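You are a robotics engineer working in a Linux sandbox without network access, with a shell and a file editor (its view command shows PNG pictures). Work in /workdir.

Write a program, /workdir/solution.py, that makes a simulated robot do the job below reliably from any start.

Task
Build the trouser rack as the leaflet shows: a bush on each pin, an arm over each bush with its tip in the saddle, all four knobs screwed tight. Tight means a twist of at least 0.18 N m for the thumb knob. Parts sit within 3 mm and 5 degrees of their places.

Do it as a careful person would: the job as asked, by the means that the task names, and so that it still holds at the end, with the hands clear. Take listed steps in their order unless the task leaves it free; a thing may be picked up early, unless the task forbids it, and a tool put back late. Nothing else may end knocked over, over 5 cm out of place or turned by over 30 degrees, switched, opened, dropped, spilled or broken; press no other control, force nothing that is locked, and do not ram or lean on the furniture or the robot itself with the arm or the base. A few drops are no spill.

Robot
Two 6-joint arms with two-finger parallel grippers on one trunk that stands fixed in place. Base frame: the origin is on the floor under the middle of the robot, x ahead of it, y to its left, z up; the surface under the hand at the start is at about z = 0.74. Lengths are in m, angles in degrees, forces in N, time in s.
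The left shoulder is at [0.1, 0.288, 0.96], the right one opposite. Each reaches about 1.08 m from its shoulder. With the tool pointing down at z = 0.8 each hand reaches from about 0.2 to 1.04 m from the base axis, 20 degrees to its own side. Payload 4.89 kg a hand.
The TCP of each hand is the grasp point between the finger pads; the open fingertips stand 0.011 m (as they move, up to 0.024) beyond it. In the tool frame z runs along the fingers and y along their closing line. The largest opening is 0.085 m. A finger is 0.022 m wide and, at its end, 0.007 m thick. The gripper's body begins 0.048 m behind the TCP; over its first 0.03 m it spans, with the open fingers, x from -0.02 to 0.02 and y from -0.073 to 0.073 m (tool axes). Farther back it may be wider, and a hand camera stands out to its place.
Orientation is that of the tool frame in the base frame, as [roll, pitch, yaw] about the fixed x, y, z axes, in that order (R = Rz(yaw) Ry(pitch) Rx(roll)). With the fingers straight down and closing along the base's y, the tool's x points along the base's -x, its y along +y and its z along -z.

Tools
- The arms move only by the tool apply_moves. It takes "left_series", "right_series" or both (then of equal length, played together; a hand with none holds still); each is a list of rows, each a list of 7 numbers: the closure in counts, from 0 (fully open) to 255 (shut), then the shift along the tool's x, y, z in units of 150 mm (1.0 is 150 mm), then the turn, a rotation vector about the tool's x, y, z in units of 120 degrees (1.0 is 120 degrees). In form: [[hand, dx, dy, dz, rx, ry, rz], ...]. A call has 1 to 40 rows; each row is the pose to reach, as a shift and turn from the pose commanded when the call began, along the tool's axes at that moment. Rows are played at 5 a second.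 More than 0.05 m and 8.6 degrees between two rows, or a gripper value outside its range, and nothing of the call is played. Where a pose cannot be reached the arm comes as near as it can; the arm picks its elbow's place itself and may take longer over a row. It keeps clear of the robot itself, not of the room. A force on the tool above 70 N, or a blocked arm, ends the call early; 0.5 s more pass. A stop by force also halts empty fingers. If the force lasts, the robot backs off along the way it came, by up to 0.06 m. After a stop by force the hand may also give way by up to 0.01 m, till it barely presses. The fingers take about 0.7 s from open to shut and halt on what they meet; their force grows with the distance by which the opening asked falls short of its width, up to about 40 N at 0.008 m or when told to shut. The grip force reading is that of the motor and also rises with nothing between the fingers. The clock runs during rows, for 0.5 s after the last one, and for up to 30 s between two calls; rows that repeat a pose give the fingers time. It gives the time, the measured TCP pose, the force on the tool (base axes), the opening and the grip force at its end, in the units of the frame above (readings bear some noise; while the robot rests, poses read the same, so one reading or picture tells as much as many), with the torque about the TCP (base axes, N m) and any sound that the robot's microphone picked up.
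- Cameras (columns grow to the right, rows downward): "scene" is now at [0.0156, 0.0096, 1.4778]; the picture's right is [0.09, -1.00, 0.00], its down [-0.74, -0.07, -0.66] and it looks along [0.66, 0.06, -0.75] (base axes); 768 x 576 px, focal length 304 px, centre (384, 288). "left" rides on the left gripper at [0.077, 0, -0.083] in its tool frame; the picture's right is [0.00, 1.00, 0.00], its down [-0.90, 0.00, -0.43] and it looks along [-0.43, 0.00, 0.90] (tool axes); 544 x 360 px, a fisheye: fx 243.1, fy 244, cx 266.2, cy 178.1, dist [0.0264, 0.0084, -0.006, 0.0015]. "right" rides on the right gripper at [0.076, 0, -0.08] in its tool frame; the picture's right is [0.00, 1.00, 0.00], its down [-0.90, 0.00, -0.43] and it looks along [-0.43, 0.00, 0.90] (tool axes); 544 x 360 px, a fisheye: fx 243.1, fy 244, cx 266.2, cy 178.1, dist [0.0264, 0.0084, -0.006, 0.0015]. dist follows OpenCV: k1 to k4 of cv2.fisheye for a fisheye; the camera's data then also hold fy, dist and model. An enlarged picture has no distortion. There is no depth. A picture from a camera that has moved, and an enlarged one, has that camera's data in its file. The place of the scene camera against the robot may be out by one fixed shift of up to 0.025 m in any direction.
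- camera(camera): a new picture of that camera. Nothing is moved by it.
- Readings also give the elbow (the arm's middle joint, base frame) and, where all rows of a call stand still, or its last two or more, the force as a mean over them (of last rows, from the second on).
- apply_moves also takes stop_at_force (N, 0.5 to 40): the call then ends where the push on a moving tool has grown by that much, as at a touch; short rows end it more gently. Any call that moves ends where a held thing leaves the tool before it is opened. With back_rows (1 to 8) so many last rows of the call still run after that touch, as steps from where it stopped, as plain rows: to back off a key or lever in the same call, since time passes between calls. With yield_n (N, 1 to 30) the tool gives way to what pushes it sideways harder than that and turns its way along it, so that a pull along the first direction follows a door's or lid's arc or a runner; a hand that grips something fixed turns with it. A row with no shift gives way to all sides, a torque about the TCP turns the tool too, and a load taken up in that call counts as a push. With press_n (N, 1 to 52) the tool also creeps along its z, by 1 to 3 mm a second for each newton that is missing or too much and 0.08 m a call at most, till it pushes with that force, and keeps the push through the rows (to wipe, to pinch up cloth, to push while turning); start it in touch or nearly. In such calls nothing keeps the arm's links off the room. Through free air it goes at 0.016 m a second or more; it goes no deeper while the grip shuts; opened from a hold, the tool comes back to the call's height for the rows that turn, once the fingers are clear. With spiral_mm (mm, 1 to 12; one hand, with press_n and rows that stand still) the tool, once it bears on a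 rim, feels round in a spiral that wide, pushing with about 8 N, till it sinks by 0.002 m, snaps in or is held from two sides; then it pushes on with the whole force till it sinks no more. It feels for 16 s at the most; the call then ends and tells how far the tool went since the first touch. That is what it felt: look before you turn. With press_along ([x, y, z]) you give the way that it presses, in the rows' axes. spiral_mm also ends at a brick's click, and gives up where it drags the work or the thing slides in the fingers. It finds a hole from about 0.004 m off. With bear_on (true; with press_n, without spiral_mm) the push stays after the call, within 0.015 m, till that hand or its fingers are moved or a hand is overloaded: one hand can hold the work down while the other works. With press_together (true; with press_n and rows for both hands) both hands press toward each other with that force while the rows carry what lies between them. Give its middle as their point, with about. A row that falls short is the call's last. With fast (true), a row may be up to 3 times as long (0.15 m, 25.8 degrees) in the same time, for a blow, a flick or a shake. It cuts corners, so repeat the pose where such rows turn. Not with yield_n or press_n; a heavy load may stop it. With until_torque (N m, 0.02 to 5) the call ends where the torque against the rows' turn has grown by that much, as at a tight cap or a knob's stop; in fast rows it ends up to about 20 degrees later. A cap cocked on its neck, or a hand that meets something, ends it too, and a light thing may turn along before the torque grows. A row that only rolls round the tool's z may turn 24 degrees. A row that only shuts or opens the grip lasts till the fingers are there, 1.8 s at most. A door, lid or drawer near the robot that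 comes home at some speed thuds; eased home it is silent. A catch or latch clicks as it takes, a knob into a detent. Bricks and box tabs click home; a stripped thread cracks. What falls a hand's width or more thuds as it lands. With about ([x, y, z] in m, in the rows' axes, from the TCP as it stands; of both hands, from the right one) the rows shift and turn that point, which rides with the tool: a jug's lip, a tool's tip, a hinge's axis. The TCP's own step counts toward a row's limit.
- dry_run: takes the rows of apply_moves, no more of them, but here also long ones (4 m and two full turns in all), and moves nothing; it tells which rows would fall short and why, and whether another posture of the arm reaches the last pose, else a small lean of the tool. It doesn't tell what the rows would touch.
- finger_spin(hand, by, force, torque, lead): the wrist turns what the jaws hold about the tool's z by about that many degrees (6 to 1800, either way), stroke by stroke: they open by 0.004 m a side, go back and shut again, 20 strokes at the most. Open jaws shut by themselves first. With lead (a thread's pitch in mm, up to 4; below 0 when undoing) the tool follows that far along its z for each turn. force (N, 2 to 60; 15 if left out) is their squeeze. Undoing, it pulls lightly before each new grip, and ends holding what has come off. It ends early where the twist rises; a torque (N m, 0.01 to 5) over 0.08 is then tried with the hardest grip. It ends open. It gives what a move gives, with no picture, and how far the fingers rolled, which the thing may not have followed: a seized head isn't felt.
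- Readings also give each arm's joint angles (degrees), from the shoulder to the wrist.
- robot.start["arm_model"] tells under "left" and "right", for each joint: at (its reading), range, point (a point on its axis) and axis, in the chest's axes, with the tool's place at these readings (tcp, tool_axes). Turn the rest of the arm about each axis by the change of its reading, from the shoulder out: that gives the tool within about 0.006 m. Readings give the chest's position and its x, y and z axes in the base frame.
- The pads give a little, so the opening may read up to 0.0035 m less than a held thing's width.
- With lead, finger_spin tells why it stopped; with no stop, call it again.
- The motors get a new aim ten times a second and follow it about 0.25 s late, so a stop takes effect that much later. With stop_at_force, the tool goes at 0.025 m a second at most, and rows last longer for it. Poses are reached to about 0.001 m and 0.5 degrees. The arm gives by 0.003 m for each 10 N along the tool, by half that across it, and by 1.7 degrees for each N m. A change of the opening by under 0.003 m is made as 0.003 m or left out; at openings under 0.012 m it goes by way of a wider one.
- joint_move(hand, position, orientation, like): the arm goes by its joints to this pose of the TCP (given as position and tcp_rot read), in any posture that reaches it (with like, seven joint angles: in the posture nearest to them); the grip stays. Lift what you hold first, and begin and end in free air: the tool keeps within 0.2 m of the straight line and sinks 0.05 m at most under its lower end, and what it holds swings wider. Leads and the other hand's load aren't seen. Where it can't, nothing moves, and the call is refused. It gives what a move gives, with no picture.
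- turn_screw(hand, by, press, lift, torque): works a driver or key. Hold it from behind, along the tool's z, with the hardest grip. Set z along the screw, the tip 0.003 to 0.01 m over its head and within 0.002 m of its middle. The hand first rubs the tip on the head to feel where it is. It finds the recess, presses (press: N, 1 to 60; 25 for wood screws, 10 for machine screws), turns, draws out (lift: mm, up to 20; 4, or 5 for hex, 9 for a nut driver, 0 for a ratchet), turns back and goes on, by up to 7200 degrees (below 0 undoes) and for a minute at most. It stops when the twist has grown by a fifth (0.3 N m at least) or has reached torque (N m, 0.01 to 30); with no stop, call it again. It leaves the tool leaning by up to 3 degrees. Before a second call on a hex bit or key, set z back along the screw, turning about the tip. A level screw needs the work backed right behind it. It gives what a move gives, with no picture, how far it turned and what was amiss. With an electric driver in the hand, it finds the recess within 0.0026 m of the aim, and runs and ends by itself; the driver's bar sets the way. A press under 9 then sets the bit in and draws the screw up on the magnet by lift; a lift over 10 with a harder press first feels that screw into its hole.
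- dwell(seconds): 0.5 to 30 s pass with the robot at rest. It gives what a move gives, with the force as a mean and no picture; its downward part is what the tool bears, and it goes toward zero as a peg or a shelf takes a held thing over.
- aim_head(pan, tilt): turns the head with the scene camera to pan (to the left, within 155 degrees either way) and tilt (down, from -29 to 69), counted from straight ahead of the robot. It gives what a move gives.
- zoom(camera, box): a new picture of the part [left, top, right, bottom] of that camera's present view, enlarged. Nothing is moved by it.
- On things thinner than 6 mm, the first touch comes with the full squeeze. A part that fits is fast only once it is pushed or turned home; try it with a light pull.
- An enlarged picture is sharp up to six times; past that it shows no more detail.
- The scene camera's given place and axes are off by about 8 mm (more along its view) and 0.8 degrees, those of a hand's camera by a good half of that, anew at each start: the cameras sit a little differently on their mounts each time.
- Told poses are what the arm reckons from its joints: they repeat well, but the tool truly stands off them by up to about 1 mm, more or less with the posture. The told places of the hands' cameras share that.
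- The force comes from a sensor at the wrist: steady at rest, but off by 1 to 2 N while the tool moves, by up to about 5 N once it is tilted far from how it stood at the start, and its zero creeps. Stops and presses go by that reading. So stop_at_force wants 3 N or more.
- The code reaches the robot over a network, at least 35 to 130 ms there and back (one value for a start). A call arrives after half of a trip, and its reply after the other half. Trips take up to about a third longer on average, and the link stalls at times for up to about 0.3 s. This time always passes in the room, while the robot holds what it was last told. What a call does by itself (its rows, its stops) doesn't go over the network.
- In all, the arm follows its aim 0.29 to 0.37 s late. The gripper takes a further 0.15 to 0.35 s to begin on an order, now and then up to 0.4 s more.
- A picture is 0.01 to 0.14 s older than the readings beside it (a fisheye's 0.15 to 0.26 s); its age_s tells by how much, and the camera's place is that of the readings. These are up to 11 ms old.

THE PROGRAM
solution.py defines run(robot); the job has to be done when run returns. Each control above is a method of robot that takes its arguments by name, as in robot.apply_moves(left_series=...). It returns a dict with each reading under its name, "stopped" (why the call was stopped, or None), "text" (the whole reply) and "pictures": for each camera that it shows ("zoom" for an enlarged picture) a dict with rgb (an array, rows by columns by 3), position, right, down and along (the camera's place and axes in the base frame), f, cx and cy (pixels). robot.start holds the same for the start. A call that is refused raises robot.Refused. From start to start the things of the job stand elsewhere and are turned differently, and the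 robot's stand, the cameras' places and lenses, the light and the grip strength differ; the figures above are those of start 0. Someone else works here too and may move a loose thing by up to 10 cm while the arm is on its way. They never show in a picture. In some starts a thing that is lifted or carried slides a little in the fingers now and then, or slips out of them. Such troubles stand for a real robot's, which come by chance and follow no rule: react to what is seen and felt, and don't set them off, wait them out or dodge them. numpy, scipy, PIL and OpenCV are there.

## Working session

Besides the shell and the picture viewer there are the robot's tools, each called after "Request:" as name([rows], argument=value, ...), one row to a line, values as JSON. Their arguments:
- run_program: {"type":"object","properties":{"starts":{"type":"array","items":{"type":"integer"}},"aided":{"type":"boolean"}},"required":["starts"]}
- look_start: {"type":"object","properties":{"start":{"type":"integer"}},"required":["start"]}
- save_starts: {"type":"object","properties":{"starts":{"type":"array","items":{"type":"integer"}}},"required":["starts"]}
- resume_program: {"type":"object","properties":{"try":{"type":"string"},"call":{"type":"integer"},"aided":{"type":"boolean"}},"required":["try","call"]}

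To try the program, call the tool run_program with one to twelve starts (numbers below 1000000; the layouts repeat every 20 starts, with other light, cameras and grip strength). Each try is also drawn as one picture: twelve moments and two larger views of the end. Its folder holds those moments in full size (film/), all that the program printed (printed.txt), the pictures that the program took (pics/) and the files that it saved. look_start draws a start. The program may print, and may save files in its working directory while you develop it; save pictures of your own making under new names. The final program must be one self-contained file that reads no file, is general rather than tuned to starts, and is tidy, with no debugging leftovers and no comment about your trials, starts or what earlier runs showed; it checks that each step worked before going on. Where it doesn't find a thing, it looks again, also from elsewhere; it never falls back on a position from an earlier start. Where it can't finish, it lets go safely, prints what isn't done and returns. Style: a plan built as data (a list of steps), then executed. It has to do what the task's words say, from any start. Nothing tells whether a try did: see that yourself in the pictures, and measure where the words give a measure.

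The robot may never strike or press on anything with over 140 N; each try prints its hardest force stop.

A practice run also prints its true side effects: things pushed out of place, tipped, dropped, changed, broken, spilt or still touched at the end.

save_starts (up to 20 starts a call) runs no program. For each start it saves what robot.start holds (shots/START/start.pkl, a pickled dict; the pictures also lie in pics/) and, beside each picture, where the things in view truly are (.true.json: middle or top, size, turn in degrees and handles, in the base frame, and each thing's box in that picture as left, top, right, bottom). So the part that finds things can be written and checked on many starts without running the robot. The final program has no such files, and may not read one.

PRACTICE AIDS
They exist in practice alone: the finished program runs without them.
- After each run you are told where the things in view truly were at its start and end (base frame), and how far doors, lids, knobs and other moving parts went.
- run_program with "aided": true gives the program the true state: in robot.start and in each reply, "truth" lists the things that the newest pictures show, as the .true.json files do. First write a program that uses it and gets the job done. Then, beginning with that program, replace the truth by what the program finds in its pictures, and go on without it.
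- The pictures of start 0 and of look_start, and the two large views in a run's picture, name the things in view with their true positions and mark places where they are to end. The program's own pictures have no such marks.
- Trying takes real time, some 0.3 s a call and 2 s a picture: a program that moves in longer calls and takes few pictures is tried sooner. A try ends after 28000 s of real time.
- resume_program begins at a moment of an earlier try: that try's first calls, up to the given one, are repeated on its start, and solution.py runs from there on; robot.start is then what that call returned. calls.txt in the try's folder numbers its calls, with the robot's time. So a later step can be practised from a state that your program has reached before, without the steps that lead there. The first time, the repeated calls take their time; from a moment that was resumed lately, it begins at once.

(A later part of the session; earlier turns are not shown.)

View /tmp/m.png

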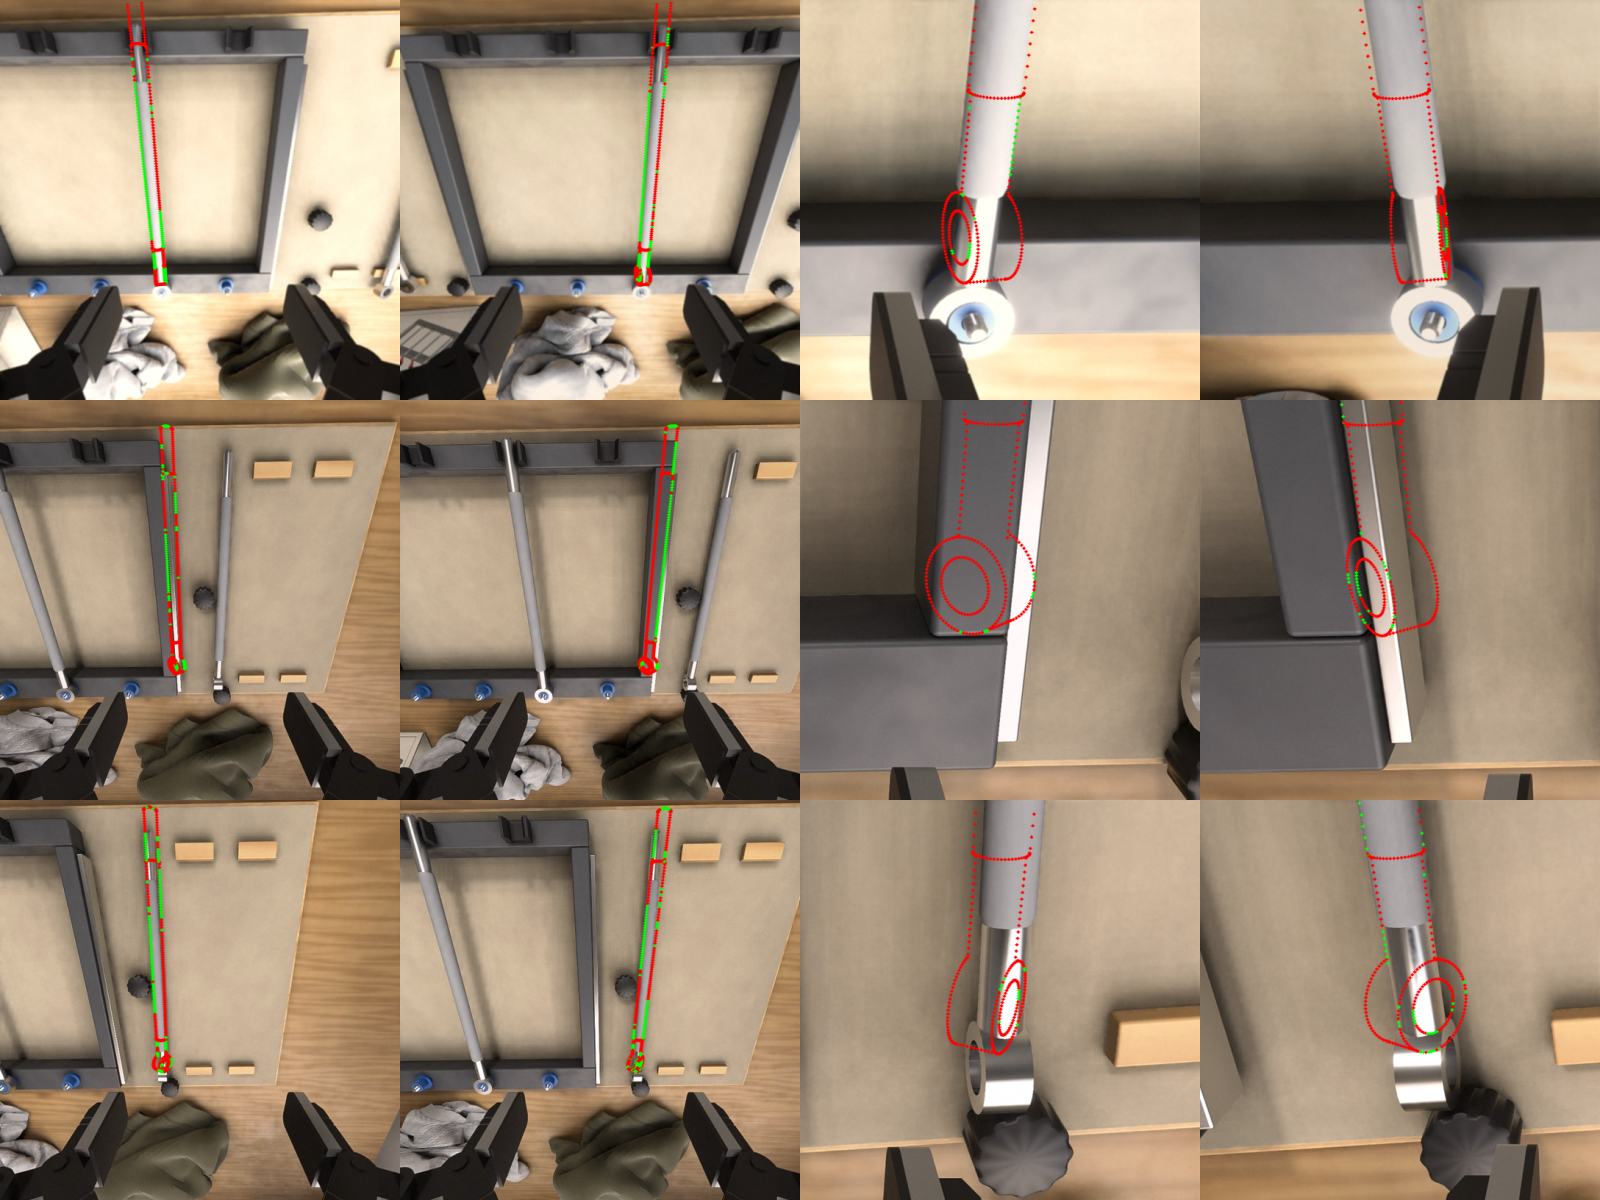

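```bash
cd /workdir; ls; ls dev dev/src; wc -l dev/src/*.py
```

```text
dev
pics
runs
shots
solution.py
start0
dev:
awk_arm.py
ba.py
ba2.py
base.py
build.sh
chaos.py
collect.py
data.py
ed.py
exp1.py
geo.py
geo2.py
lg.sh
lib.py
m0.npy
mont.py
mounts.pkl
res.py
shot0.py
show.py
src
stats.py
t_arm.py
t_cal.py
t_dim.py
t_fr.py
t_fr2.py
t_gauge.py
t_knob.py
t_noise.py
t_pair.py
t_pin.py
t_rec.py
t_rec2.py
t_sight.py
t_spot.py
trace.py
vis0.py
yaws.py

dev/src:
00_head.py
10_pose.py
20_solids.py
30_vision.py
40_find.py
45_recognise.py
50_hand.py
55_bench.py
60_setup.py
65_handle.py
70_build.py
80_plan.py
   28 dev/src/00_head.py
   73 dev/src/10_pose.py
  196 dev/src/20_solids.py
  187 dev/src/30_vision.py
   55 dev/src/40_find.py
  102 dev/src/45_recognise.py
  148 dev/src/50_hand.py
  174 dev/src/55_bench.py
  121 dev/src/60_setup.py
  164 dev/src/65_handle.py
  208 dev/src/70_build.py
   57 dev/src/80_plan.py
 1513 total
runs 014,015 INVALID (resume script opened fingers; set hand.grip=SHUT on resume). t_dim.py: sleeve r really 6.7 (varies), bore 7.36, sleeve end -40.2
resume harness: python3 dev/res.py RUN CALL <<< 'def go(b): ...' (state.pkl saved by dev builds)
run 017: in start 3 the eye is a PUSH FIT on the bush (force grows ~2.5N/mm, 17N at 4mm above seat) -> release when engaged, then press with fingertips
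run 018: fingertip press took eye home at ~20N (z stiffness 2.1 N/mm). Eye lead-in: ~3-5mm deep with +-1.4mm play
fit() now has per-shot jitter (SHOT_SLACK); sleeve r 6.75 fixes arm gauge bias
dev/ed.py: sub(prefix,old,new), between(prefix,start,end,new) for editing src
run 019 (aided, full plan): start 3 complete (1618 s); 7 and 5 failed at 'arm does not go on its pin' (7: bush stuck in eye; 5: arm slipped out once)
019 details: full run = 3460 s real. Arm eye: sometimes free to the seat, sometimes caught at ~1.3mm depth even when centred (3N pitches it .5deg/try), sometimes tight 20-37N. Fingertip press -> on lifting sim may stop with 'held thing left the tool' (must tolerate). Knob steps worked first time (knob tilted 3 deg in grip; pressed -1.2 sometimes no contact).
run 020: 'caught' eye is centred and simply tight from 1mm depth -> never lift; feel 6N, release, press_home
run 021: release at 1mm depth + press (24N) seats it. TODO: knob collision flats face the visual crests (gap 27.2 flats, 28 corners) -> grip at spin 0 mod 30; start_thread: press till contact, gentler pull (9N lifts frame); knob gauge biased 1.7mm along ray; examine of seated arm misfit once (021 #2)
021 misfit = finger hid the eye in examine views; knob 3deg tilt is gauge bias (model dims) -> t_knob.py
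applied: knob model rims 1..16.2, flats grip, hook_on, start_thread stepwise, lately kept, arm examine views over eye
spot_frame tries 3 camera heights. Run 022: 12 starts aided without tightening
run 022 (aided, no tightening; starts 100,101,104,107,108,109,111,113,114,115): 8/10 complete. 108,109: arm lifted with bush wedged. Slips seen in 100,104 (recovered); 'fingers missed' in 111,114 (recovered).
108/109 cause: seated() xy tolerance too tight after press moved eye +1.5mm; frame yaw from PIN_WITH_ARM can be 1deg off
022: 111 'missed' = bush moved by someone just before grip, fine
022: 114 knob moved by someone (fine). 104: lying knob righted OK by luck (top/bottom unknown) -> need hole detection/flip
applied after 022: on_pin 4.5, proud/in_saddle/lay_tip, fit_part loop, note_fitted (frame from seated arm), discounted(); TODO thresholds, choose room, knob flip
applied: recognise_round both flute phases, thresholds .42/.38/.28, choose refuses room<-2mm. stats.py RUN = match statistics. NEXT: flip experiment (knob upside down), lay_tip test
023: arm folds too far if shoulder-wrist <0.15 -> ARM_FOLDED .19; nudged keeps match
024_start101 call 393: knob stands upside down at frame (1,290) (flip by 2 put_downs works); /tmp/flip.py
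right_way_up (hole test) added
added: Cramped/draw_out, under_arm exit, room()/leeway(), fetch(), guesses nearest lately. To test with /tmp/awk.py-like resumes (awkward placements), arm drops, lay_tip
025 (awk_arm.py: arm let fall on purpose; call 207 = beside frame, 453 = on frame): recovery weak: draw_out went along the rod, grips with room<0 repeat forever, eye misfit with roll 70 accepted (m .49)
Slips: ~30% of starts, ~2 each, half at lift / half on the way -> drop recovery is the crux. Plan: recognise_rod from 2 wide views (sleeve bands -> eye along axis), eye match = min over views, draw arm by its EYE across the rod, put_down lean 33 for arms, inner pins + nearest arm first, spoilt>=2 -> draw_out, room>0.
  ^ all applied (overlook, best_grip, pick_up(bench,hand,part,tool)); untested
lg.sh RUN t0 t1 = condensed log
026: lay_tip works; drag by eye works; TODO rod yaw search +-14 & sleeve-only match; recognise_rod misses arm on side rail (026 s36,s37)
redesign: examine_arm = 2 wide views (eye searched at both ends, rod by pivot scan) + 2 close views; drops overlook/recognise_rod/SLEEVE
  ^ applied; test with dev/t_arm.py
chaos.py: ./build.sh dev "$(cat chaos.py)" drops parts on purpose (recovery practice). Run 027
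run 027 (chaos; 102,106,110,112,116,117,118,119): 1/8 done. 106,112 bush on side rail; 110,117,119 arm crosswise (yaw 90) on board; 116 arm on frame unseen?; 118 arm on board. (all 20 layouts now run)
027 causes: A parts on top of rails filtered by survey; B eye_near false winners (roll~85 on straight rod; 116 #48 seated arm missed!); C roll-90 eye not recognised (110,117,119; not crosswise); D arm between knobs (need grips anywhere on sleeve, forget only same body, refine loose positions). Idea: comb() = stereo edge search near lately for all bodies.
```

```bash
cd /workdir/dev; cat src/00_head.py src/10_pose.py src/20_solids.py src/30_vision.py
```

```text
"""Builds the trouser rack in the leaflet's order: four bushes, four arms, four knobs.

Every part is found by fitting a solid model of it to the edges in the hand cameras' pictures.
Lengths are in m, angles in degrees, poses are 4 x 4 matrices.
"""
import collections
import itertools

import cv2
import numpy as np
from scipy.spatial.transform import Rotation

MM = 0.001
X, Y, Z = np.eye(3)


class Failed(Exception):
    """A step did not work out."""


class Cramped(Failed):
    """The hand has no room for what it is to do."""


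class Moved(Failed):
    """The frame is not where it was."""


# ---------------------------------------------------------------------------------------- poses

def unit(v):
    return v / np.maximum(np.linalg.norm(v, axis=-1, keepdims=True), 1e-12)


def wrap(degrees):
    return (degrees + 180.0) % 360.0 - 180.0


def shift(*v):
    pose = np.eye(4)
    pose[:3, 3] = np.ravel(v)
    return pose


def raised(pose, mm):
    return shift(mm * MM * Z) @ pose


def turn(axis, degrees=1.0):
    pose = np.eye(4)
    pose[:3, :3] = cv2.Rodrigues(np.radians(degrees) * np.asarray(axis, float))[0]
    return pose


def inverse(pose):
    return np.linalg.inv(pose)


def place(pose, points):
    return np.asarray(points, float) @ pose[:3, :3].T + pose[:3, 3]


def origin(pose):
    return pose[:3, 3].copy()


def rotation(pose):
    return Rotation.from_matrix(pose[:3, :3]).as_rotvec(degrees=True)


def turn_about(point, motion):
    return shift(point) @ motion @ shift(-np.asarray(point))


def angle_between(a, b):
    return np.degrees(np.arctan2(np.linalg.norm(np.cross(a, b)), np.dot(a, b)))


def swing(a, b):
    """The rotation vector of the shortest turn from direction a to direction b."""
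    return unit(np.cross(a, b)) * angle_between(a, b)


def heading(v):
    return np.degrees(np.arctan2(v[1], v[0]))


def distance(a, b):
    return float(np.linalg.norm(np.subtract(a, b)))


def tool_pose(point, yaw=0.0, lean=(0.0, 0.0, 0.0)):
    """The tool pointing down, turned by yaw and then leant by a level rotation vector."""
    return shift(point) @ turn(lean) @ turn(Z, yaw) @ turn(Y, 180)


def yaw_and_lean(tool):
    lean = swing(Z, -tool[:3, 2])
    return heading(-(turn(-lean) @ tool)[:3, 0]), lean


# --------------------------------------------------------------------------------------- solids

class Cylinder:
    """A cylinder between two points, given in mm. Only the named rims and sides show as edges."""

    def __init__(self, a, b, radius, rims=(0, 1), sides=True, solid=True, flutes=0):
        self.a, self.radius, self.solid = np.array(a) * MM, radius * MM, solid
        self.length, self.axis = distance(a, b) * MM, unit(np.subtract(b, a))
        self.crest = self.radius + (0.5 * MM if flutes else 0.0)
        u = unit(np.cross(Y, self.axis))
        v = np.cross(self.axis, u)

        def rim(t):
            r = self.radius + (self.crest - self.radius) * np.cos(flutes * t)
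            return r * (np.cos(t) * u + np.sin(t) * v)

        t = np.linspace(0, 2 * np.pi, int(16 + 5 * radius), endpoint=False)[:, None]
        self.rims = [(self.a + k * self.length * self.axis + rim(t), unit(rim(t + 1e-3) - rim(t)))
                     for k in rims]
        n = int(min(self.length / MM, 8 + self.length / (3 * MM))) if sides else 0
        self.spine = self.a + (np.arange(n)[:, None] + 0.5) / max(n, 1) * self.length * self.axis

    def edges(self, eye):
        out = eye - self.a - ((eye - self.a) @ self.axis) * self.axis
        c = min(self.radius / np.linalg.norm(out), 1.0)
        side = np.sqrt(1 - c * c) * np.cross(self.axis, unit(out))
        radius = (self.radius + 2 * self.crest) / 3
        along = np.tile(self.axis, (len(self.spine), 1))
        return self.rims + [(self.spine + radius * (c * unit(out) + s * side), along) for s in (-1, 1)]

    def blocks(self, eye, rays):
        skin = 0.1 * MM
        start, climb = (eye - self.a) @ self.axis, rays @ self.axis + 1e-12
        o, d = eye - self.a - start * self.axis, rays - climb[:, None] * self.axis
        a, b = (d * d).sum(1) + 1e-18, d @ o
        square = b * b - a * (o @ o - (2 * self.radius - self.crest - skin) ** 2)
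        root = np.sqrt(np.maximum(square, 0))
        ends = (skin - start) / climb, (self.length - skin - start) / climb
        enter = np.maximum((-b - root) / a, np.minimum(*ends))
        leave = np.minimum((-b + root) / a, np.maximum(*ends))
        return (square > 0) & (enter < np.minimum(leave, 1)) & (leave > 0)

    def clearance(self, points):
        along = (points - self.a) @ self.axis
        out = np.linalg.norm(points - self.a - along[:, None] * self.axis, axis=1) - self.crest
        return outside(np.c_[out, abs(along - self.length / 2) - self.length / 2])


class Line:
    """A straight edge between two points, given in mm."""

    solid = False

    def __init__(self, a, b, spacing):
        points = np.linspace(a, b, int(distance(a, b) / spacing) + 2)[1:-1] * MM
        self.line = points, np.tile(unit(np.subtract(b, a)), (len(points), 1))

    def edges(self, eye):
        return [self.line]


class Box:
    """A box between two corners, given in mm, that hides and blocks but shows no edges."""

    solid = True

    def __init__(self, a, b):
        self.low, self.high = np.minimum(a, b) * MM, np.maximum(a, b) * MM

    def edges(self, eye):
        return []

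    def blocks(self, eye, rays):
        skin = 0.1 * MM
        a, b = (self.low + skin - eye) / (rays + 1e-12), (self.high - skin - eye) / (rays + 1e-12)
        enter, leave = np.minimum(a, b).max(1), np.maximum(a, b).min(1)
        return (enter < np.minimum(leave, 1)) & (leave > 0)

    def clearance(self, points):
        return outside(np.maximum(self.low - points, points - self.high))

    def lattice(self):
        return np.array(list(itertools.product(*np.linspace(self.low, self.high, 4).T)))


def outside(excess):
    """Signed distance to a solid, from how far a point lies beyond each of its bounds."""
    return np.linalg.norm(np.maximum(excess, 0), axis=1) + np.minimum(excess.max(1), 0)


class Body:
    def __init__(self, name, middle, *solids):
        self.name, self.middle, self.solids = name, np.array(middle) * MM, solids


class Thing:
    """A body at a pose; match is the share of its edges that the pictures bear out."""

    def __init__(self, body, pose, match=0.0):
        self.body, self.pose, self.match = body, pose, match
        self.middle, self.axis = place(pose, body.middle), pose[:3, 2]

    def moved(self, motion):
        return Thing(self.body, motion @ self.pose, self.match)

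    def edges(self, eye):
        eye = place(inverse(self.pose), eye)
        points, tangents = zip(*(line for solid in self.body.solids for line in solid.edges(eye)))
        return place(self.pose, np.vstack(points)), np.vstack(tangents) @ self.pose[:3, :3].T

    def hides(self, eye, points):
        back = inverse(self.pose)
        eye, rays = place(back, eye), (points - eye) @ back[:3, :3].T
        return np.any([solid.blocks(eye, rays) for solid in self.body.solids if solid.solid], axis=0)

    def clearance(self, points):
        points = place(inverse(self.pose), np.atleast_2d(points))
        return np.min([solid.clearance(points) for solid in self.body.solids if solid.solid], axis=0)


BOARD_TOP = 0.748
# The frame's x runs from the saddles to the pins, and its origin lies on the work board.
PIN_X, PIN_YS = 132, (45, 135, -45, -135)
RAIL_TOP, ARM_AXIS, BUSH_TOP, PIN_TOP = 30, 40, 46.6, 54
BOTH = (-1, 1)
FRAME = Body("frame", (0, 0, RAIL_TOP),
             Box((114, -200, 0), (150, 200, 29.6)),
             Box((-130, -200, 0), (-150, 200, 29.6)),
             *(Box((-131, 180 * s, 0), (115, 200 * s, 29.6)) for s in BOTH),
             *(Box((-131, 199 * s, 4), (145, 206 * s, 24)) for s in BOTH),
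             *(Box((-147, y + 9.6 * s, 30), (-133, y + 12 * s, 46.7)) for y in PIN_YS for s in BOTH),
             *(Cylinder((PIN_X, y, RAIL_TOP), (PIN_X, y, PIN_TOP - 1), 3, rims=(1,)) for y in PIN_YS),
             *(Line((x, -180, z), (x, 180, z), 6) for x in (-149.5, -130.5, 114.5, 149.5) for z in (0, 29.5)),
             *(Line((-130, y, z), (114, y, z), 6) for y in (-199.5, -180.5, 180.5, 199.5) for z in (0, 29.5)))
# What the hands keep off besides: the arms' rests, and all that lies or stands behind the board.
SURROUNDINGS = Body("surroundings", (0, 0, 0),
                    *(Box((120 * r, 297 * s, 0), (140 * r, 398 * s, 8)) for r in BOTH for s in BOTH),
                    Box((205, -400, 20), (600, 400, 135)),
                    Box((245, -900, 0), (600, 900, 270)))
PIN_END = Body("pin", (0, 0, 48),
               Cylinder((0, 0, 48), (0, 0, PIN_TOP - 1), 3, rims=(1,)),
               Cylinder((0, 0, 50), (0, 0, PIN_TOP), 2, rims=(1,), sides=False))
BARE_PIN = Body("pin", (0, 0, 48), *PIN_END.solids, Cylinder((0, 0, 34), (0, 0, 47.25), 3, rims=(1,)))
PIN_WITH_ARM = Body("pin", (0, 0, 48), *PIN_END.solids,
                    Cylinder((0, 0, 40), (0, 0, BUSH_TOP), 7.1, rims=(1,), sides=False),
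                    Cylinder((0, 0, 34), (0, 0, 46), 12.5, rims=(1,), sides=False))
BUSH = Body("bush", (0, 0, 7),
            Cylinder((0, 0, 0), (0, 0, 4), 11),
            Cylinder((0, 0, 3), (0, 0, 16.6), 7, rims=(1,)),
            Cylinder((0, 0, 0), (0, 0, 16.6), 3.35, sides=False, solid=False))
KNOB = Body("knob", (0, 0, 8.6), Cylinder((0, 0, 1), (0, 0, 16.2), 13.45, flutes=12))
# An arm's origin is the middle of its eye, and its x runs from the tip to the eye.
EYE = Body("eye", (0, 0, 0),
           Cylinder((0, 0, -6), (0, 0, 6), 12.5),
           Cylinder((0, 0, -6), (0, 0, 6), 7.4, sides=False, solid=False),
           Cylinder((-40, 0, 0), (-11, 0, 0), 6, rims=()))
ARM = Body("arm", (-135, 0, 0), *EYE.solids,
           Cylinder((-242, 0, 0), (-40.2, 0, 0), 6.75),
           Cylinder((-282, 0, 0), (-242, 0, 0), 6, rims=(0,)))
TIP = -0.272 * X        # where an arm lies in its saddle
ROD = Body("rod", (0, 0, 0), *ARM.solids[2:])     # the rest of an arm, which turns about the eye


def fingertip(gap):
    """How far the fingertips stand beyond the TCP at this opening."""
    return np.interp(gap, [0.0, 0.014, 0.028, 0.04, 0.052, 0.07, 0.085],
                     [23.6, 23.6, 23.0, 21.7, 19.8, 15.6, 10.4]) * MM


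def gripper(gap):
    """The fingers, their links and the palm in the tool's frame; only the pads show as edges."""
    y, z = gap / 2 / MM, fingertip(gap) / MM
    solids = [Box((-38, -40, -150), (38, 40, -64))]
    for s in BOTH:
        face, back = y * s, (y + 6.6) * s
        solids += [Line((11, back, z - 37), (11, back, z - 4), 1),
                   Line((-11, face, z - 37), (-11, face, z - 4), 1),
                   Line((11, face, z - 37.5), (11, back, z - 37.5), 0.5),
                   Line((8.8, face, z), (8.8, back, z), 0.4),
                   Box((-11, face, z - 37.5), (11, back, z - 3)),
                   Box((-8.8, face, z - 7), (8.8, back, z)),
                   Box((-7.5, (y + 4) * s, z - 40), (7.5, (y + 13.5) * s, z - 9)),
                   Box((-14, (y + 7) * s, z - 50), (14, (y + 15) * s, z - 38)),
                   Box((-14, (y + 10) * s, z - 62), (14, (y + 31) * s, z - 42)),
                   Box((-20, (y / 2 + 4.5) * s, -70), (20, (y + 14) * s, z - 50)),
                   Box((-14, 25 * s, -95), (14, (62 + y / 4) * s, z - 62))]
    return Body("gripper", (0, 0, z), *solids)


def hull(gap):
    """Points all through the gripper, its camera and the wrist, in the tool's frame."""
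    boxes = [solid for solid in gripper(gap).solids if solid.solid]
    boxes += [Box((38, -22, -112), (100, 22, -68)), Box((-45, -45, -290), (45, 45, -150))]
    return np.vstack([box.lattice() for box in boxes])


# ------------------------------------------------------------------------- fitting to pictures

SHOT_SLACK = (0.15, 0.15, 0.6)      # mm that a shot may be out by, across and along the line of sight


def told_pose(picture):
    pose = shift(picture["position"])
    axes = np.column_stack([picture[name] for name in ("right", "down", "along")])
    pose[:3, :3] = Rotation.from_matrix(axes).as_matrix()
    return pose


def sample(image, pixels):
    pixels = pixels.astype(np.float32)
    return cv2.remap(image, pixels[..., 0], pixels[..., 1], cv2.INTER_LINEAR)


class Shot:
    """A picture with its camera's pose and, for a hand camera, the tool's pose and opening."""

    def __init__(self, picture, camera, tool=None, gap=None):
        self.picture, self.camera, self.tool, self.gap = picture, camera, tool, gap
        self.rgb = np.asarray(picture["rgb"], np.float32)
        self.size = np.array(self.rgb.shape[1::-1])
        self.screens = [] if tool is None else [Thing(gripper(gap), tool)]
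        self.fields = {}

    @property
    def eye(self):
        return origin(self.camera)

    def project(self, points):
        v, lens = (points - self.eye) @ self.camera[:3, :3], self.picture
        if "dist" in lens:
            out = np.hypot(v[..., 0], v[..., 1]) + 1e-9
            angle = np.arctan2(out, v[..., 2])
            scale = angle * np.polyval(np.r_[lens["dist"][::-1], 1], angle ** 2) / out
        else:
            scale = 1 / np.maximum(v[..., 2], 1e-4)
        return v[..., :2] * (scale * lens["f"])[..., None] + [lens["cx"] - 0.5, lens["cy"] - 0.5]

    def box_round(self, point, radius):
        half = min(self.picture["f"] * radius / distance(point, self.eye), self.size.min() / 2)
        middle = np.clip(self.project(np.array([point]))[0], half, self.size - half)
        return np.r_[middle - half, middle + half]

    def shows(self, points, screens=()):
        pixels = self.project(points)
        shown = ((pixels > 3) & (pixels < self.size - 4)).all(1)
        for thing in [*screens, *self.screens]:
            shown[shown] = ~thing.hides(self.eye, points[shown])
        return shown

    def field(self, point, grain):
        """The edges, as doubled-angle vectors, of the picture shrunk to this grain at the point."""
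        own = max((point - self.eye) @ self.camera[:3, 2], 0.05) / self.picture["f"]
        level = max(0, round(2 * np.log2(grain / own)))
        if level not in self.fields:
            width = round(self.size[0] * 2 ** (-level / 2))
            scale = width / self.size[0]
            rgb = cv2.resize(self.rgb, None, fx=scale, fy=scale, interpolation=cv2.INTER_AREA)
            light = cv2.GaussianBlur(rgb.mean(2), (0, 0), 4) + 10
            rgb = cv2.GaussianBlur(rgb, (0, 0), 0.7 if level else 0.9)
            gx, gy = cv2.Scharr(rgb, -1, 1, 0) / 32, cv2.Scharr(rgb, -1, 0, 1) / 32
            doubled = np.dstack([(gx * gx - gy * gy).sum(2), 2 * (gx * gy).sum(2)])
            self.fields[level] = doubled * (2.5 / light[..., None]), scale
        return self.fields[level]


class Outline:
    """The edges of a thing that one shot should show."""

    def __init__(self, thing, shot, grain, screens):
        points, tangents = thing.edges(shot.eye)
        shown = shot.shows(points, [thing, *screens])
        self.thing, self.shot, self.points = thing, shot, points[shown]
        self.field, self.scale = shot.field(self.points.mean(0) if shown.any() else thing.middle, grain)
        along = unit(self.pixels(self.points + 1e-4 * tangents[shown]) - self.pixels(self.points))
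        self.normals = along[:, ::-1] * [-1, 1]
        nx, ny = self.normals.T
        self.doubled = np.c_[nx * nx - ny * ny, 2 * nx * ny].astype(np.float32)

    def thin_out(self):
        """Keeps about one point for every two pixels of edge."""
        keep = np.unique((self.pixels(self.points) / 2.5).round(), axis=0, return_index=True)[1]
        self.points, self.normals, self.doubled = self.points[keep], self.normals[keep], self.doubled[keep]

    def pixels(self, points):
        return (self.shot.project(points) + 0.5) * self.scale - 0.5

    def strength(self, pixels):
        """How strong an edge of each point's direction is at these pixels; 1 is a faint one."""
        a, b = np.moveaxis(sample(self.field, pixels), -1, 0)
        aligned = a * self.doubled[:, :1] + b * self.doubled[:, 1:]
        return np.sqrt(np.maximum(2 * aligned - np.hypot(a, b), 0))

    def nearest_edges(self):
        """The way along each normal to the likeliest edge, in pixels, and how sure that edge is."""
        steps = np.arange(-5.0, 5.1, 0.5)
        profile = self.strength(self.pixels(self.points)[:, None] + steps[:, None] * self.normals[:, None])
        before, here, after = profile[:, :-4], profile[:, 2:-2], profile[:, 4:]
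        peaks = (here >= profile[:, 1:-3]) & (here >= profile[:, 3:-1])
        best = np.argmax(peaks * here / (here + 3) * np.exp(-steps[2:-2] ** 2 / 18), axis=1)
        a, b, c, peak = (v[np.arange(len(best)), best] for v in (before, here, after, peaks))
        way = steps[2:-2][best] + np.clip((c - a) / np.maximum(2 * (2 * b - a - c), 1e-6), -0.6, 0.6)
        return way, peak * b * b / (b * b + 1)

    def slopes(self):
        """Pixels along each normal per mm and per degree that the thing moves in its own axes."""
        here, axes = self.pixels(self.points), self.thing.pose[:3, :3]
        per_mm = np.column_stack([((self.pixels(self.points + 0.1 * MM * axis) - here) * self.normals).sum(1)
                                  for axis in axes.T]) * 10
        return np.c_[per_mm, np.radians(np.cross((self.points - self.thing.middle) @ axes / MM, per_mm))]


def outlines(thing, shots, grain, screens):
    found = (Outline(thing, shot, grain * MM, screens) for shot in shots)
    return [outline for outline in found if len(outline.points) > 5]


def nudged(thing, step):
    """The thing moved in its own axes by (x, y, z in mm, then a rotation vector in degrees)."""
    motion = shift(step[:3] * MM) @ turn_about(thing.body.middle, turn(step[3:]))
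    return Thing(thing.body, thing.pose @ motion, thing.match)


def fit(thing, shots, slack, grains, screens=(), rounds=3):
    """Draws a thing onto the edges in the shots, at ever finer grain (mm a pixel).

    The slack tells how far it is likely to be off, in the form that nudged takes. As no shot's pose
    is exact, each of them may show the thing shifted a little further.
    """
    mixes = np.zeros((len(shots), 6, 6 + 3 * len(shots)))
    for k, shot in enumerate(shots):
        sightline = (thing.middle - shot.eye) @ thing.pose[:3, :3]
        mixes[k, :, :6], mixes[k, :3, 6 + 3 * k:9 + 3 * k] = np.eye(6), turn(swing(Z, sightline))[:3, :3]
    stiffness = np.diag(1 / np.maximum(np.r_[slack, SHOT_SLACK * len(shots)], 1e-4) ** 2)
    step, match = np.zeros(len(stiffness)), 0.0
    for grain in np.repeat(grains, rounds):
        seen = [(*outline.nearest_edges(), outline.slopes() @ mix) for shot, mix in zip(shots, mixes)
                for outline in outlines(nudged(thing, mix @ step), [shot], grain, screens)]
        if not seen:
            return Thing(thing.body, thing.pose)
        way, sure, slopes = (np.concatenate(v) for v in zip(*seen))
        change = np.zeros_like(step)
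        for spread in (3.0, 2.0, 1.4, 1.0, 0.8):
            weighted = slopes.T * (sure / (1 + ((way - slopes @ change) / spread) ** 2) ** 2)
            change = np.linalg.solve(weighted @ slopes + stiffness, weighted @ way - stiffness @ step)
        match = float(np.mean(sure * np.exp(-(way - slopes @ change) ** 2 / 1.5)))
        step += change
    return Thing(thing.body, nudged(thing, step[:6]).pose, match)


def lattice(reach, step):
    """Offsets within this reach (x, y, z in mm), a step apart."""
    lines = [np.arange(-int(r / step), int(r / step) + 1) * step * MM for r in reach]
    return np.stack(np.meshgrid(*lines), -1).reshape(-1, 3)


def support(thing, shots, grain, screens, move):
    """How well the shots bear out the thing's edges at each of the places that move takes points to."""
    total, count = np.zeros(1), 1
    for outline in outlines(thing, shots, grain, screens):
        outline.thin_out()
        strength = outline.strength(outline.pixels(move(outline.points)))
        total, count = total + (strength / (strength + 2)).sum(0), count + len(strength)
    return total / count


def scan(thing, shots, offsets, grain, screens=()):
    """The thing shifted by that one of the offsets at which its edges are borne out best."""
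    scores = support(thing, shots, grain, screens, lambda points: points[:, None] + offsets)
    return Thing(thing.body, shift(offsets[scores.argmax()]) @ thing.pose, scores.max())


def swivel(thing, shots, turns, grain):
    """The thing turned about its middle by the best of these rotation vectors."""
    matrices = Rotation.from_rotvec(turns, degrees=True).as_matrix()
    scores = support(thing, shots, grain, (),
                     lambda points: thing.middle + np.einsum("nij,pj->pni", matrices, points - thing.middle))
    return thing.moved(turn_about(thing.middle, turn(turns[scores.argmax()])))


def ranked(things):
    return sorted(things, key=lambda thing: -thing.match)
```

```bash
cd /workdir/dev; cat src/40_find.py src/45_recognise.py
```

```text
# ------------------------------------------------------------------------------- spotting parts

class TopView:
    """A shot redrawn as seen from straight above, on the level of a point and all round it."""

    CELL, HALF = 1.5 * MM, 180

    def __init__(self, shot, centre):
        steps = np.arange(-self.HALF, self.HALF + 1) * self.CELL
        self.points = centre + np.stack(np.meshgrid(steps, steps, [0.0]), -1)[:, :, 0]
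        coarse = self.points[::4, ::4]
        shown = shot.shows(coarse.reshape(-1, 3)).reshape(coarse.shape[:2])
        self.shown = cv2.resize(shown.astype(np.float32), self.points.shape[:2]) > 0.99
        red, green, blue = np.moveaxis(np.log(sample(shot.rgb, shot.project(self.points)) + 15), -1, 0)
        self.blue, self.dark = blue - red, -np.maximum(red, blue)

    def beside(self, image, reach, degrees):
        """What the image holds this many mm away from each cell, in the given direction."""
        way = turn(Z, degrees)[:2, 0] * reach * MM / self.CELL
        return cv2.warpAffine(image, np.c_[np.eye(2), -way], image.shape, borderMode=cv2.BORDER_REPLICATE)

    def blobs(self, image):
        """By how much a spot of a small part's size stands out from most of its surroundings."""
        smooth = cv2.GaussianBlur(image, (0, 0), 1.5)
        ring = np.sort([self.beside(smooth, 23, a) for a in range(0, 360, 30)], axis=0)
        return cv2.GaussianBlur(image, (0, 0), 4) - ring[6:11].mean(0)

    def bars(self):
        """How far a grey bar of an arm's size stands out from both of its sides, and its heading."""
        image, headings, scores = cv2.GaussianBlur(self.blue, (0, 0), 1.5), np.arange(0, 180, 4), []
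        for a in headings:
            sides = np.maximum(self.beside(image, 13, a + 90), self.beside(image, 13, a - 90))
            end = np.round(turn(Z, a)[:2, 0] * 80).astype(int)
            line = cv2.line(np.zeros((161, 161), np.float32), (80 - end).tolist(), (80 + end).tolist(), 1)
            ridge = np.tanh((image - sides) / 0.08) * self.shown
            scores.append(cv2.filter2D(ridge, -1, line / line.sum(), borderType=cv2.BORDER_CONSTANT))
        return np.max(scores, axis=0), headings[np.argmax(scores, axis=0)]

    def spot(self, body):
        """Rough guesses at the things of this body that the view shows."""
        headings = np.zeros(self.shown.shape)
        if body is ARM:
            score, headings = self.bars()
        else:
            score = self.blobs(self.blue if body is BUSH else self.dark - np.maximum(2 * self.blue - 0.5, 0))
        score, found = score * self.shown, []
        while score.max() > 0.2 and len(found) < 8:
            cell = np.unravel_index(np.argmax(score), score.shape)
            pose = shift(self.points[cell]) @ turn(Z, headings[cell])
            found.append(Thing(body, pose @ shift(-body.middle), float(score[cell])))
            along, across, _ = np.moveaxis(abs(place(inverse(pose), self.points)), -1, 0)
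            score[(along < (0.22 if body is ARM else 0.02)) & (across < 0.02)] = 0
        return found


# ---------------------------------------------------------------------------- recognising parts

def best(things):
    return ranked(things)[0]


def spun(thing, spin):
    return nudged(thing, np.r_[0, 0, 0, spin])


def sharpen(thing, shots, slack, screens=()):
    """The last, fine fit of a thing that is already within a millimetre or so."""
    if thing.body is KNOB:
        slack = (*slack[:5], 8)
        thing = best(fit(spun(thing, flute * Z), shots, slack, (0.3,), screens)
                     for flute in (-10, 0, 10))
    return fit(thing, shots, slack, (0.3, 0.15), screens)


def discounted(thing, shots, screens):
    """The thing with its match marked down if most of it would be hidden."""
    shown = np.mean([shot.shows(thing.edges(shot.eye)[0], screens).mean() for shot in shots])
    return Thing(thing.body, thing.pose, thing.match * min(1.0, shown / 0.6))


def right_way_up(knob, guess, shots, screens):
    """A knob's outline is the same either way up, but its foot shows a black hole."""
    ways = sorted((knob, spun(knob, 180 * X)), key=lambda way: -way.axis @ guess.axis)
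    ring = np.array([turn(Z, a)[:3, 0] for a in range(0, 360, 30)]) * MM

    def facing(view):
        way, shot = view
        return unit(way.middle - shot.eye) @ way.axis * shot.shows(place(way.pose, ring), screens).all()

    way, shot = max(itertools.product(ways, shots), key=facing)
    if facing((way, shot)) < 0.35:
        return ways[0]
    middle, around = (np.median(sample(shot.rgb, shot.project(place(way.pose, [r * ring])))) for r in (1, 7))
    return way if middle < 0.7 * around else spun(way, 180 * X)


def recognise_round(guess, shots, screens):
    """The pose of a bush or knob near the guess, whether it stands, leans, lies or is upside down."""
    body = guess.body
    tilts = [(0, 0)] + [(28, a) for a in range(0, 360, 45)]
    if body is BUSH:
        tilts += [(107, a) for a in range(0, 360, 20)] + [(180, 0)]
    else:
        tilts += [(90, a) for a in range(0, 180, 20)]
    poses = (shift(guess.middle) @ turn(Z, a) @ turn(Y, tilt) @ turn(Z, flute) @ shift(-body.middle)
             for tilt, a in tilts for flute in ((0, 15) if body is KNOB else (0,)))
    rough = ranked(scan(Thing(body, pose), shots, lattice((10, 10, 10), 2), 1.0, screens) for pose in poses)
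    close = (fit(thing, shots, (4, 4, 4, 20, 20, 8 * (body is KNOB)), (1.0, 0.5), screens) for thing in rough[:6])
    sharp = []
    for thing in ranked(discounted(thing, shots, screens) for thing in close):
        sharp.append(discounted(sharpen(thing, shots, (1, 1, 1, 5, 5, 0), screens), shots, screens))
        if len(sharp) > 1 and best(sharp).match > 0.45:
            break
    return right_way_up(best(sharp), guess, shots, screens) if body is KNOB else best(sharp)


def weakest(thing, shots, grain, screens):
    """The thing with the match of the shot that bears it out least."""
    return Thing(thing.body, thing.pose,
                 min(fit(thing, [shot], np.zeros(6), (grain,), screens, rounds=1).match for shot in shots))


def recognise_eye(rough, shots, grains, screens):
    close = (fit(eye, shots, (3, 3, 3, 15, 5, 3), grains, screens) for eye in rough)
    return best(discounted(weakest(eye, shots, grains[-1], screens), shots, screens) for eye in close)


def eye_near(guess, shots, screens):
    """The likeliest eye that wide views show near either end of the guess, however it is rolled."""
    rough = []
    for end in (0, 180):
        level = shift(*guess.middle[:2], BOARD_TOP + 0.026) @ turn(Z, heading(guess.pose[:3, 0]) + end)
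        offsets = lattice((60, 40, 15), 2.5) * [1, 1, 2] @ level[:3, :3].T
        eyes = (Thing(EYE, level @ shift(-ARM.middle) @ turn(X, roll)) for roll in range(-60, 91, 30))
        rough += ranked(scan(eye, shots, offsets, 1.4) for eye in eyes)[:4]
    return recognise_eye(rough, shots, (1.0, 0.5), screens)


def recognise_arm(eye, wide, close, screens):
    """The pose of an arm: its eye from the close shots, and the way that its rod runs from all of them."""
    rough = (scan(spun(eye, roll * X), close, lattice((8, 8, 8), 2), 1.0) for roll in (-20, 0, 20))
    eye = recognise_eye(rough, close, (1.0, 0.5, 0.25), screens)
    across = np.cross(Z, eye.pose[:3, 0])
    rises = BOARD_TOP + np.arange(0, 0.06, 0.005) - place(eye.pose, TIP)[2]
    turns = [yaw * Z + np.degrees(rise / -TIP[0]) * across for yaw in np.arange(-24, 24, 0.3) for rise in rises]
    rod = swivel(Thing(ROD, eye.pose), wide + close, turns, 1.4)
    rod = fit(rod, wide + close, (0, 0, 0, 0, 2, 1), (1.0, 0.5), screens)
    return Thing(ARM, rod.pose @ turn(X, 180 * (rod.axis[2] < 0)), min(eye.match, 1.5 * rod.match))


def recognise_frame(guess, shots, reach, grain, yaws=(0,), screens=()):
    """The frame, lying level at the guess's height and within this reach of it (mm)."""
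    offsets = lattice((reach, reach, 0), 1.5 * grain)
    frame = best(scan(spun(guess, yaw * Z), shots, offsets, grain, screens) for yaw in yaws)
    return fit(frame, shots, (2 * grain, 2 * grain, 0, 0, 0, 2), (grain, grain / 2), screens)
```

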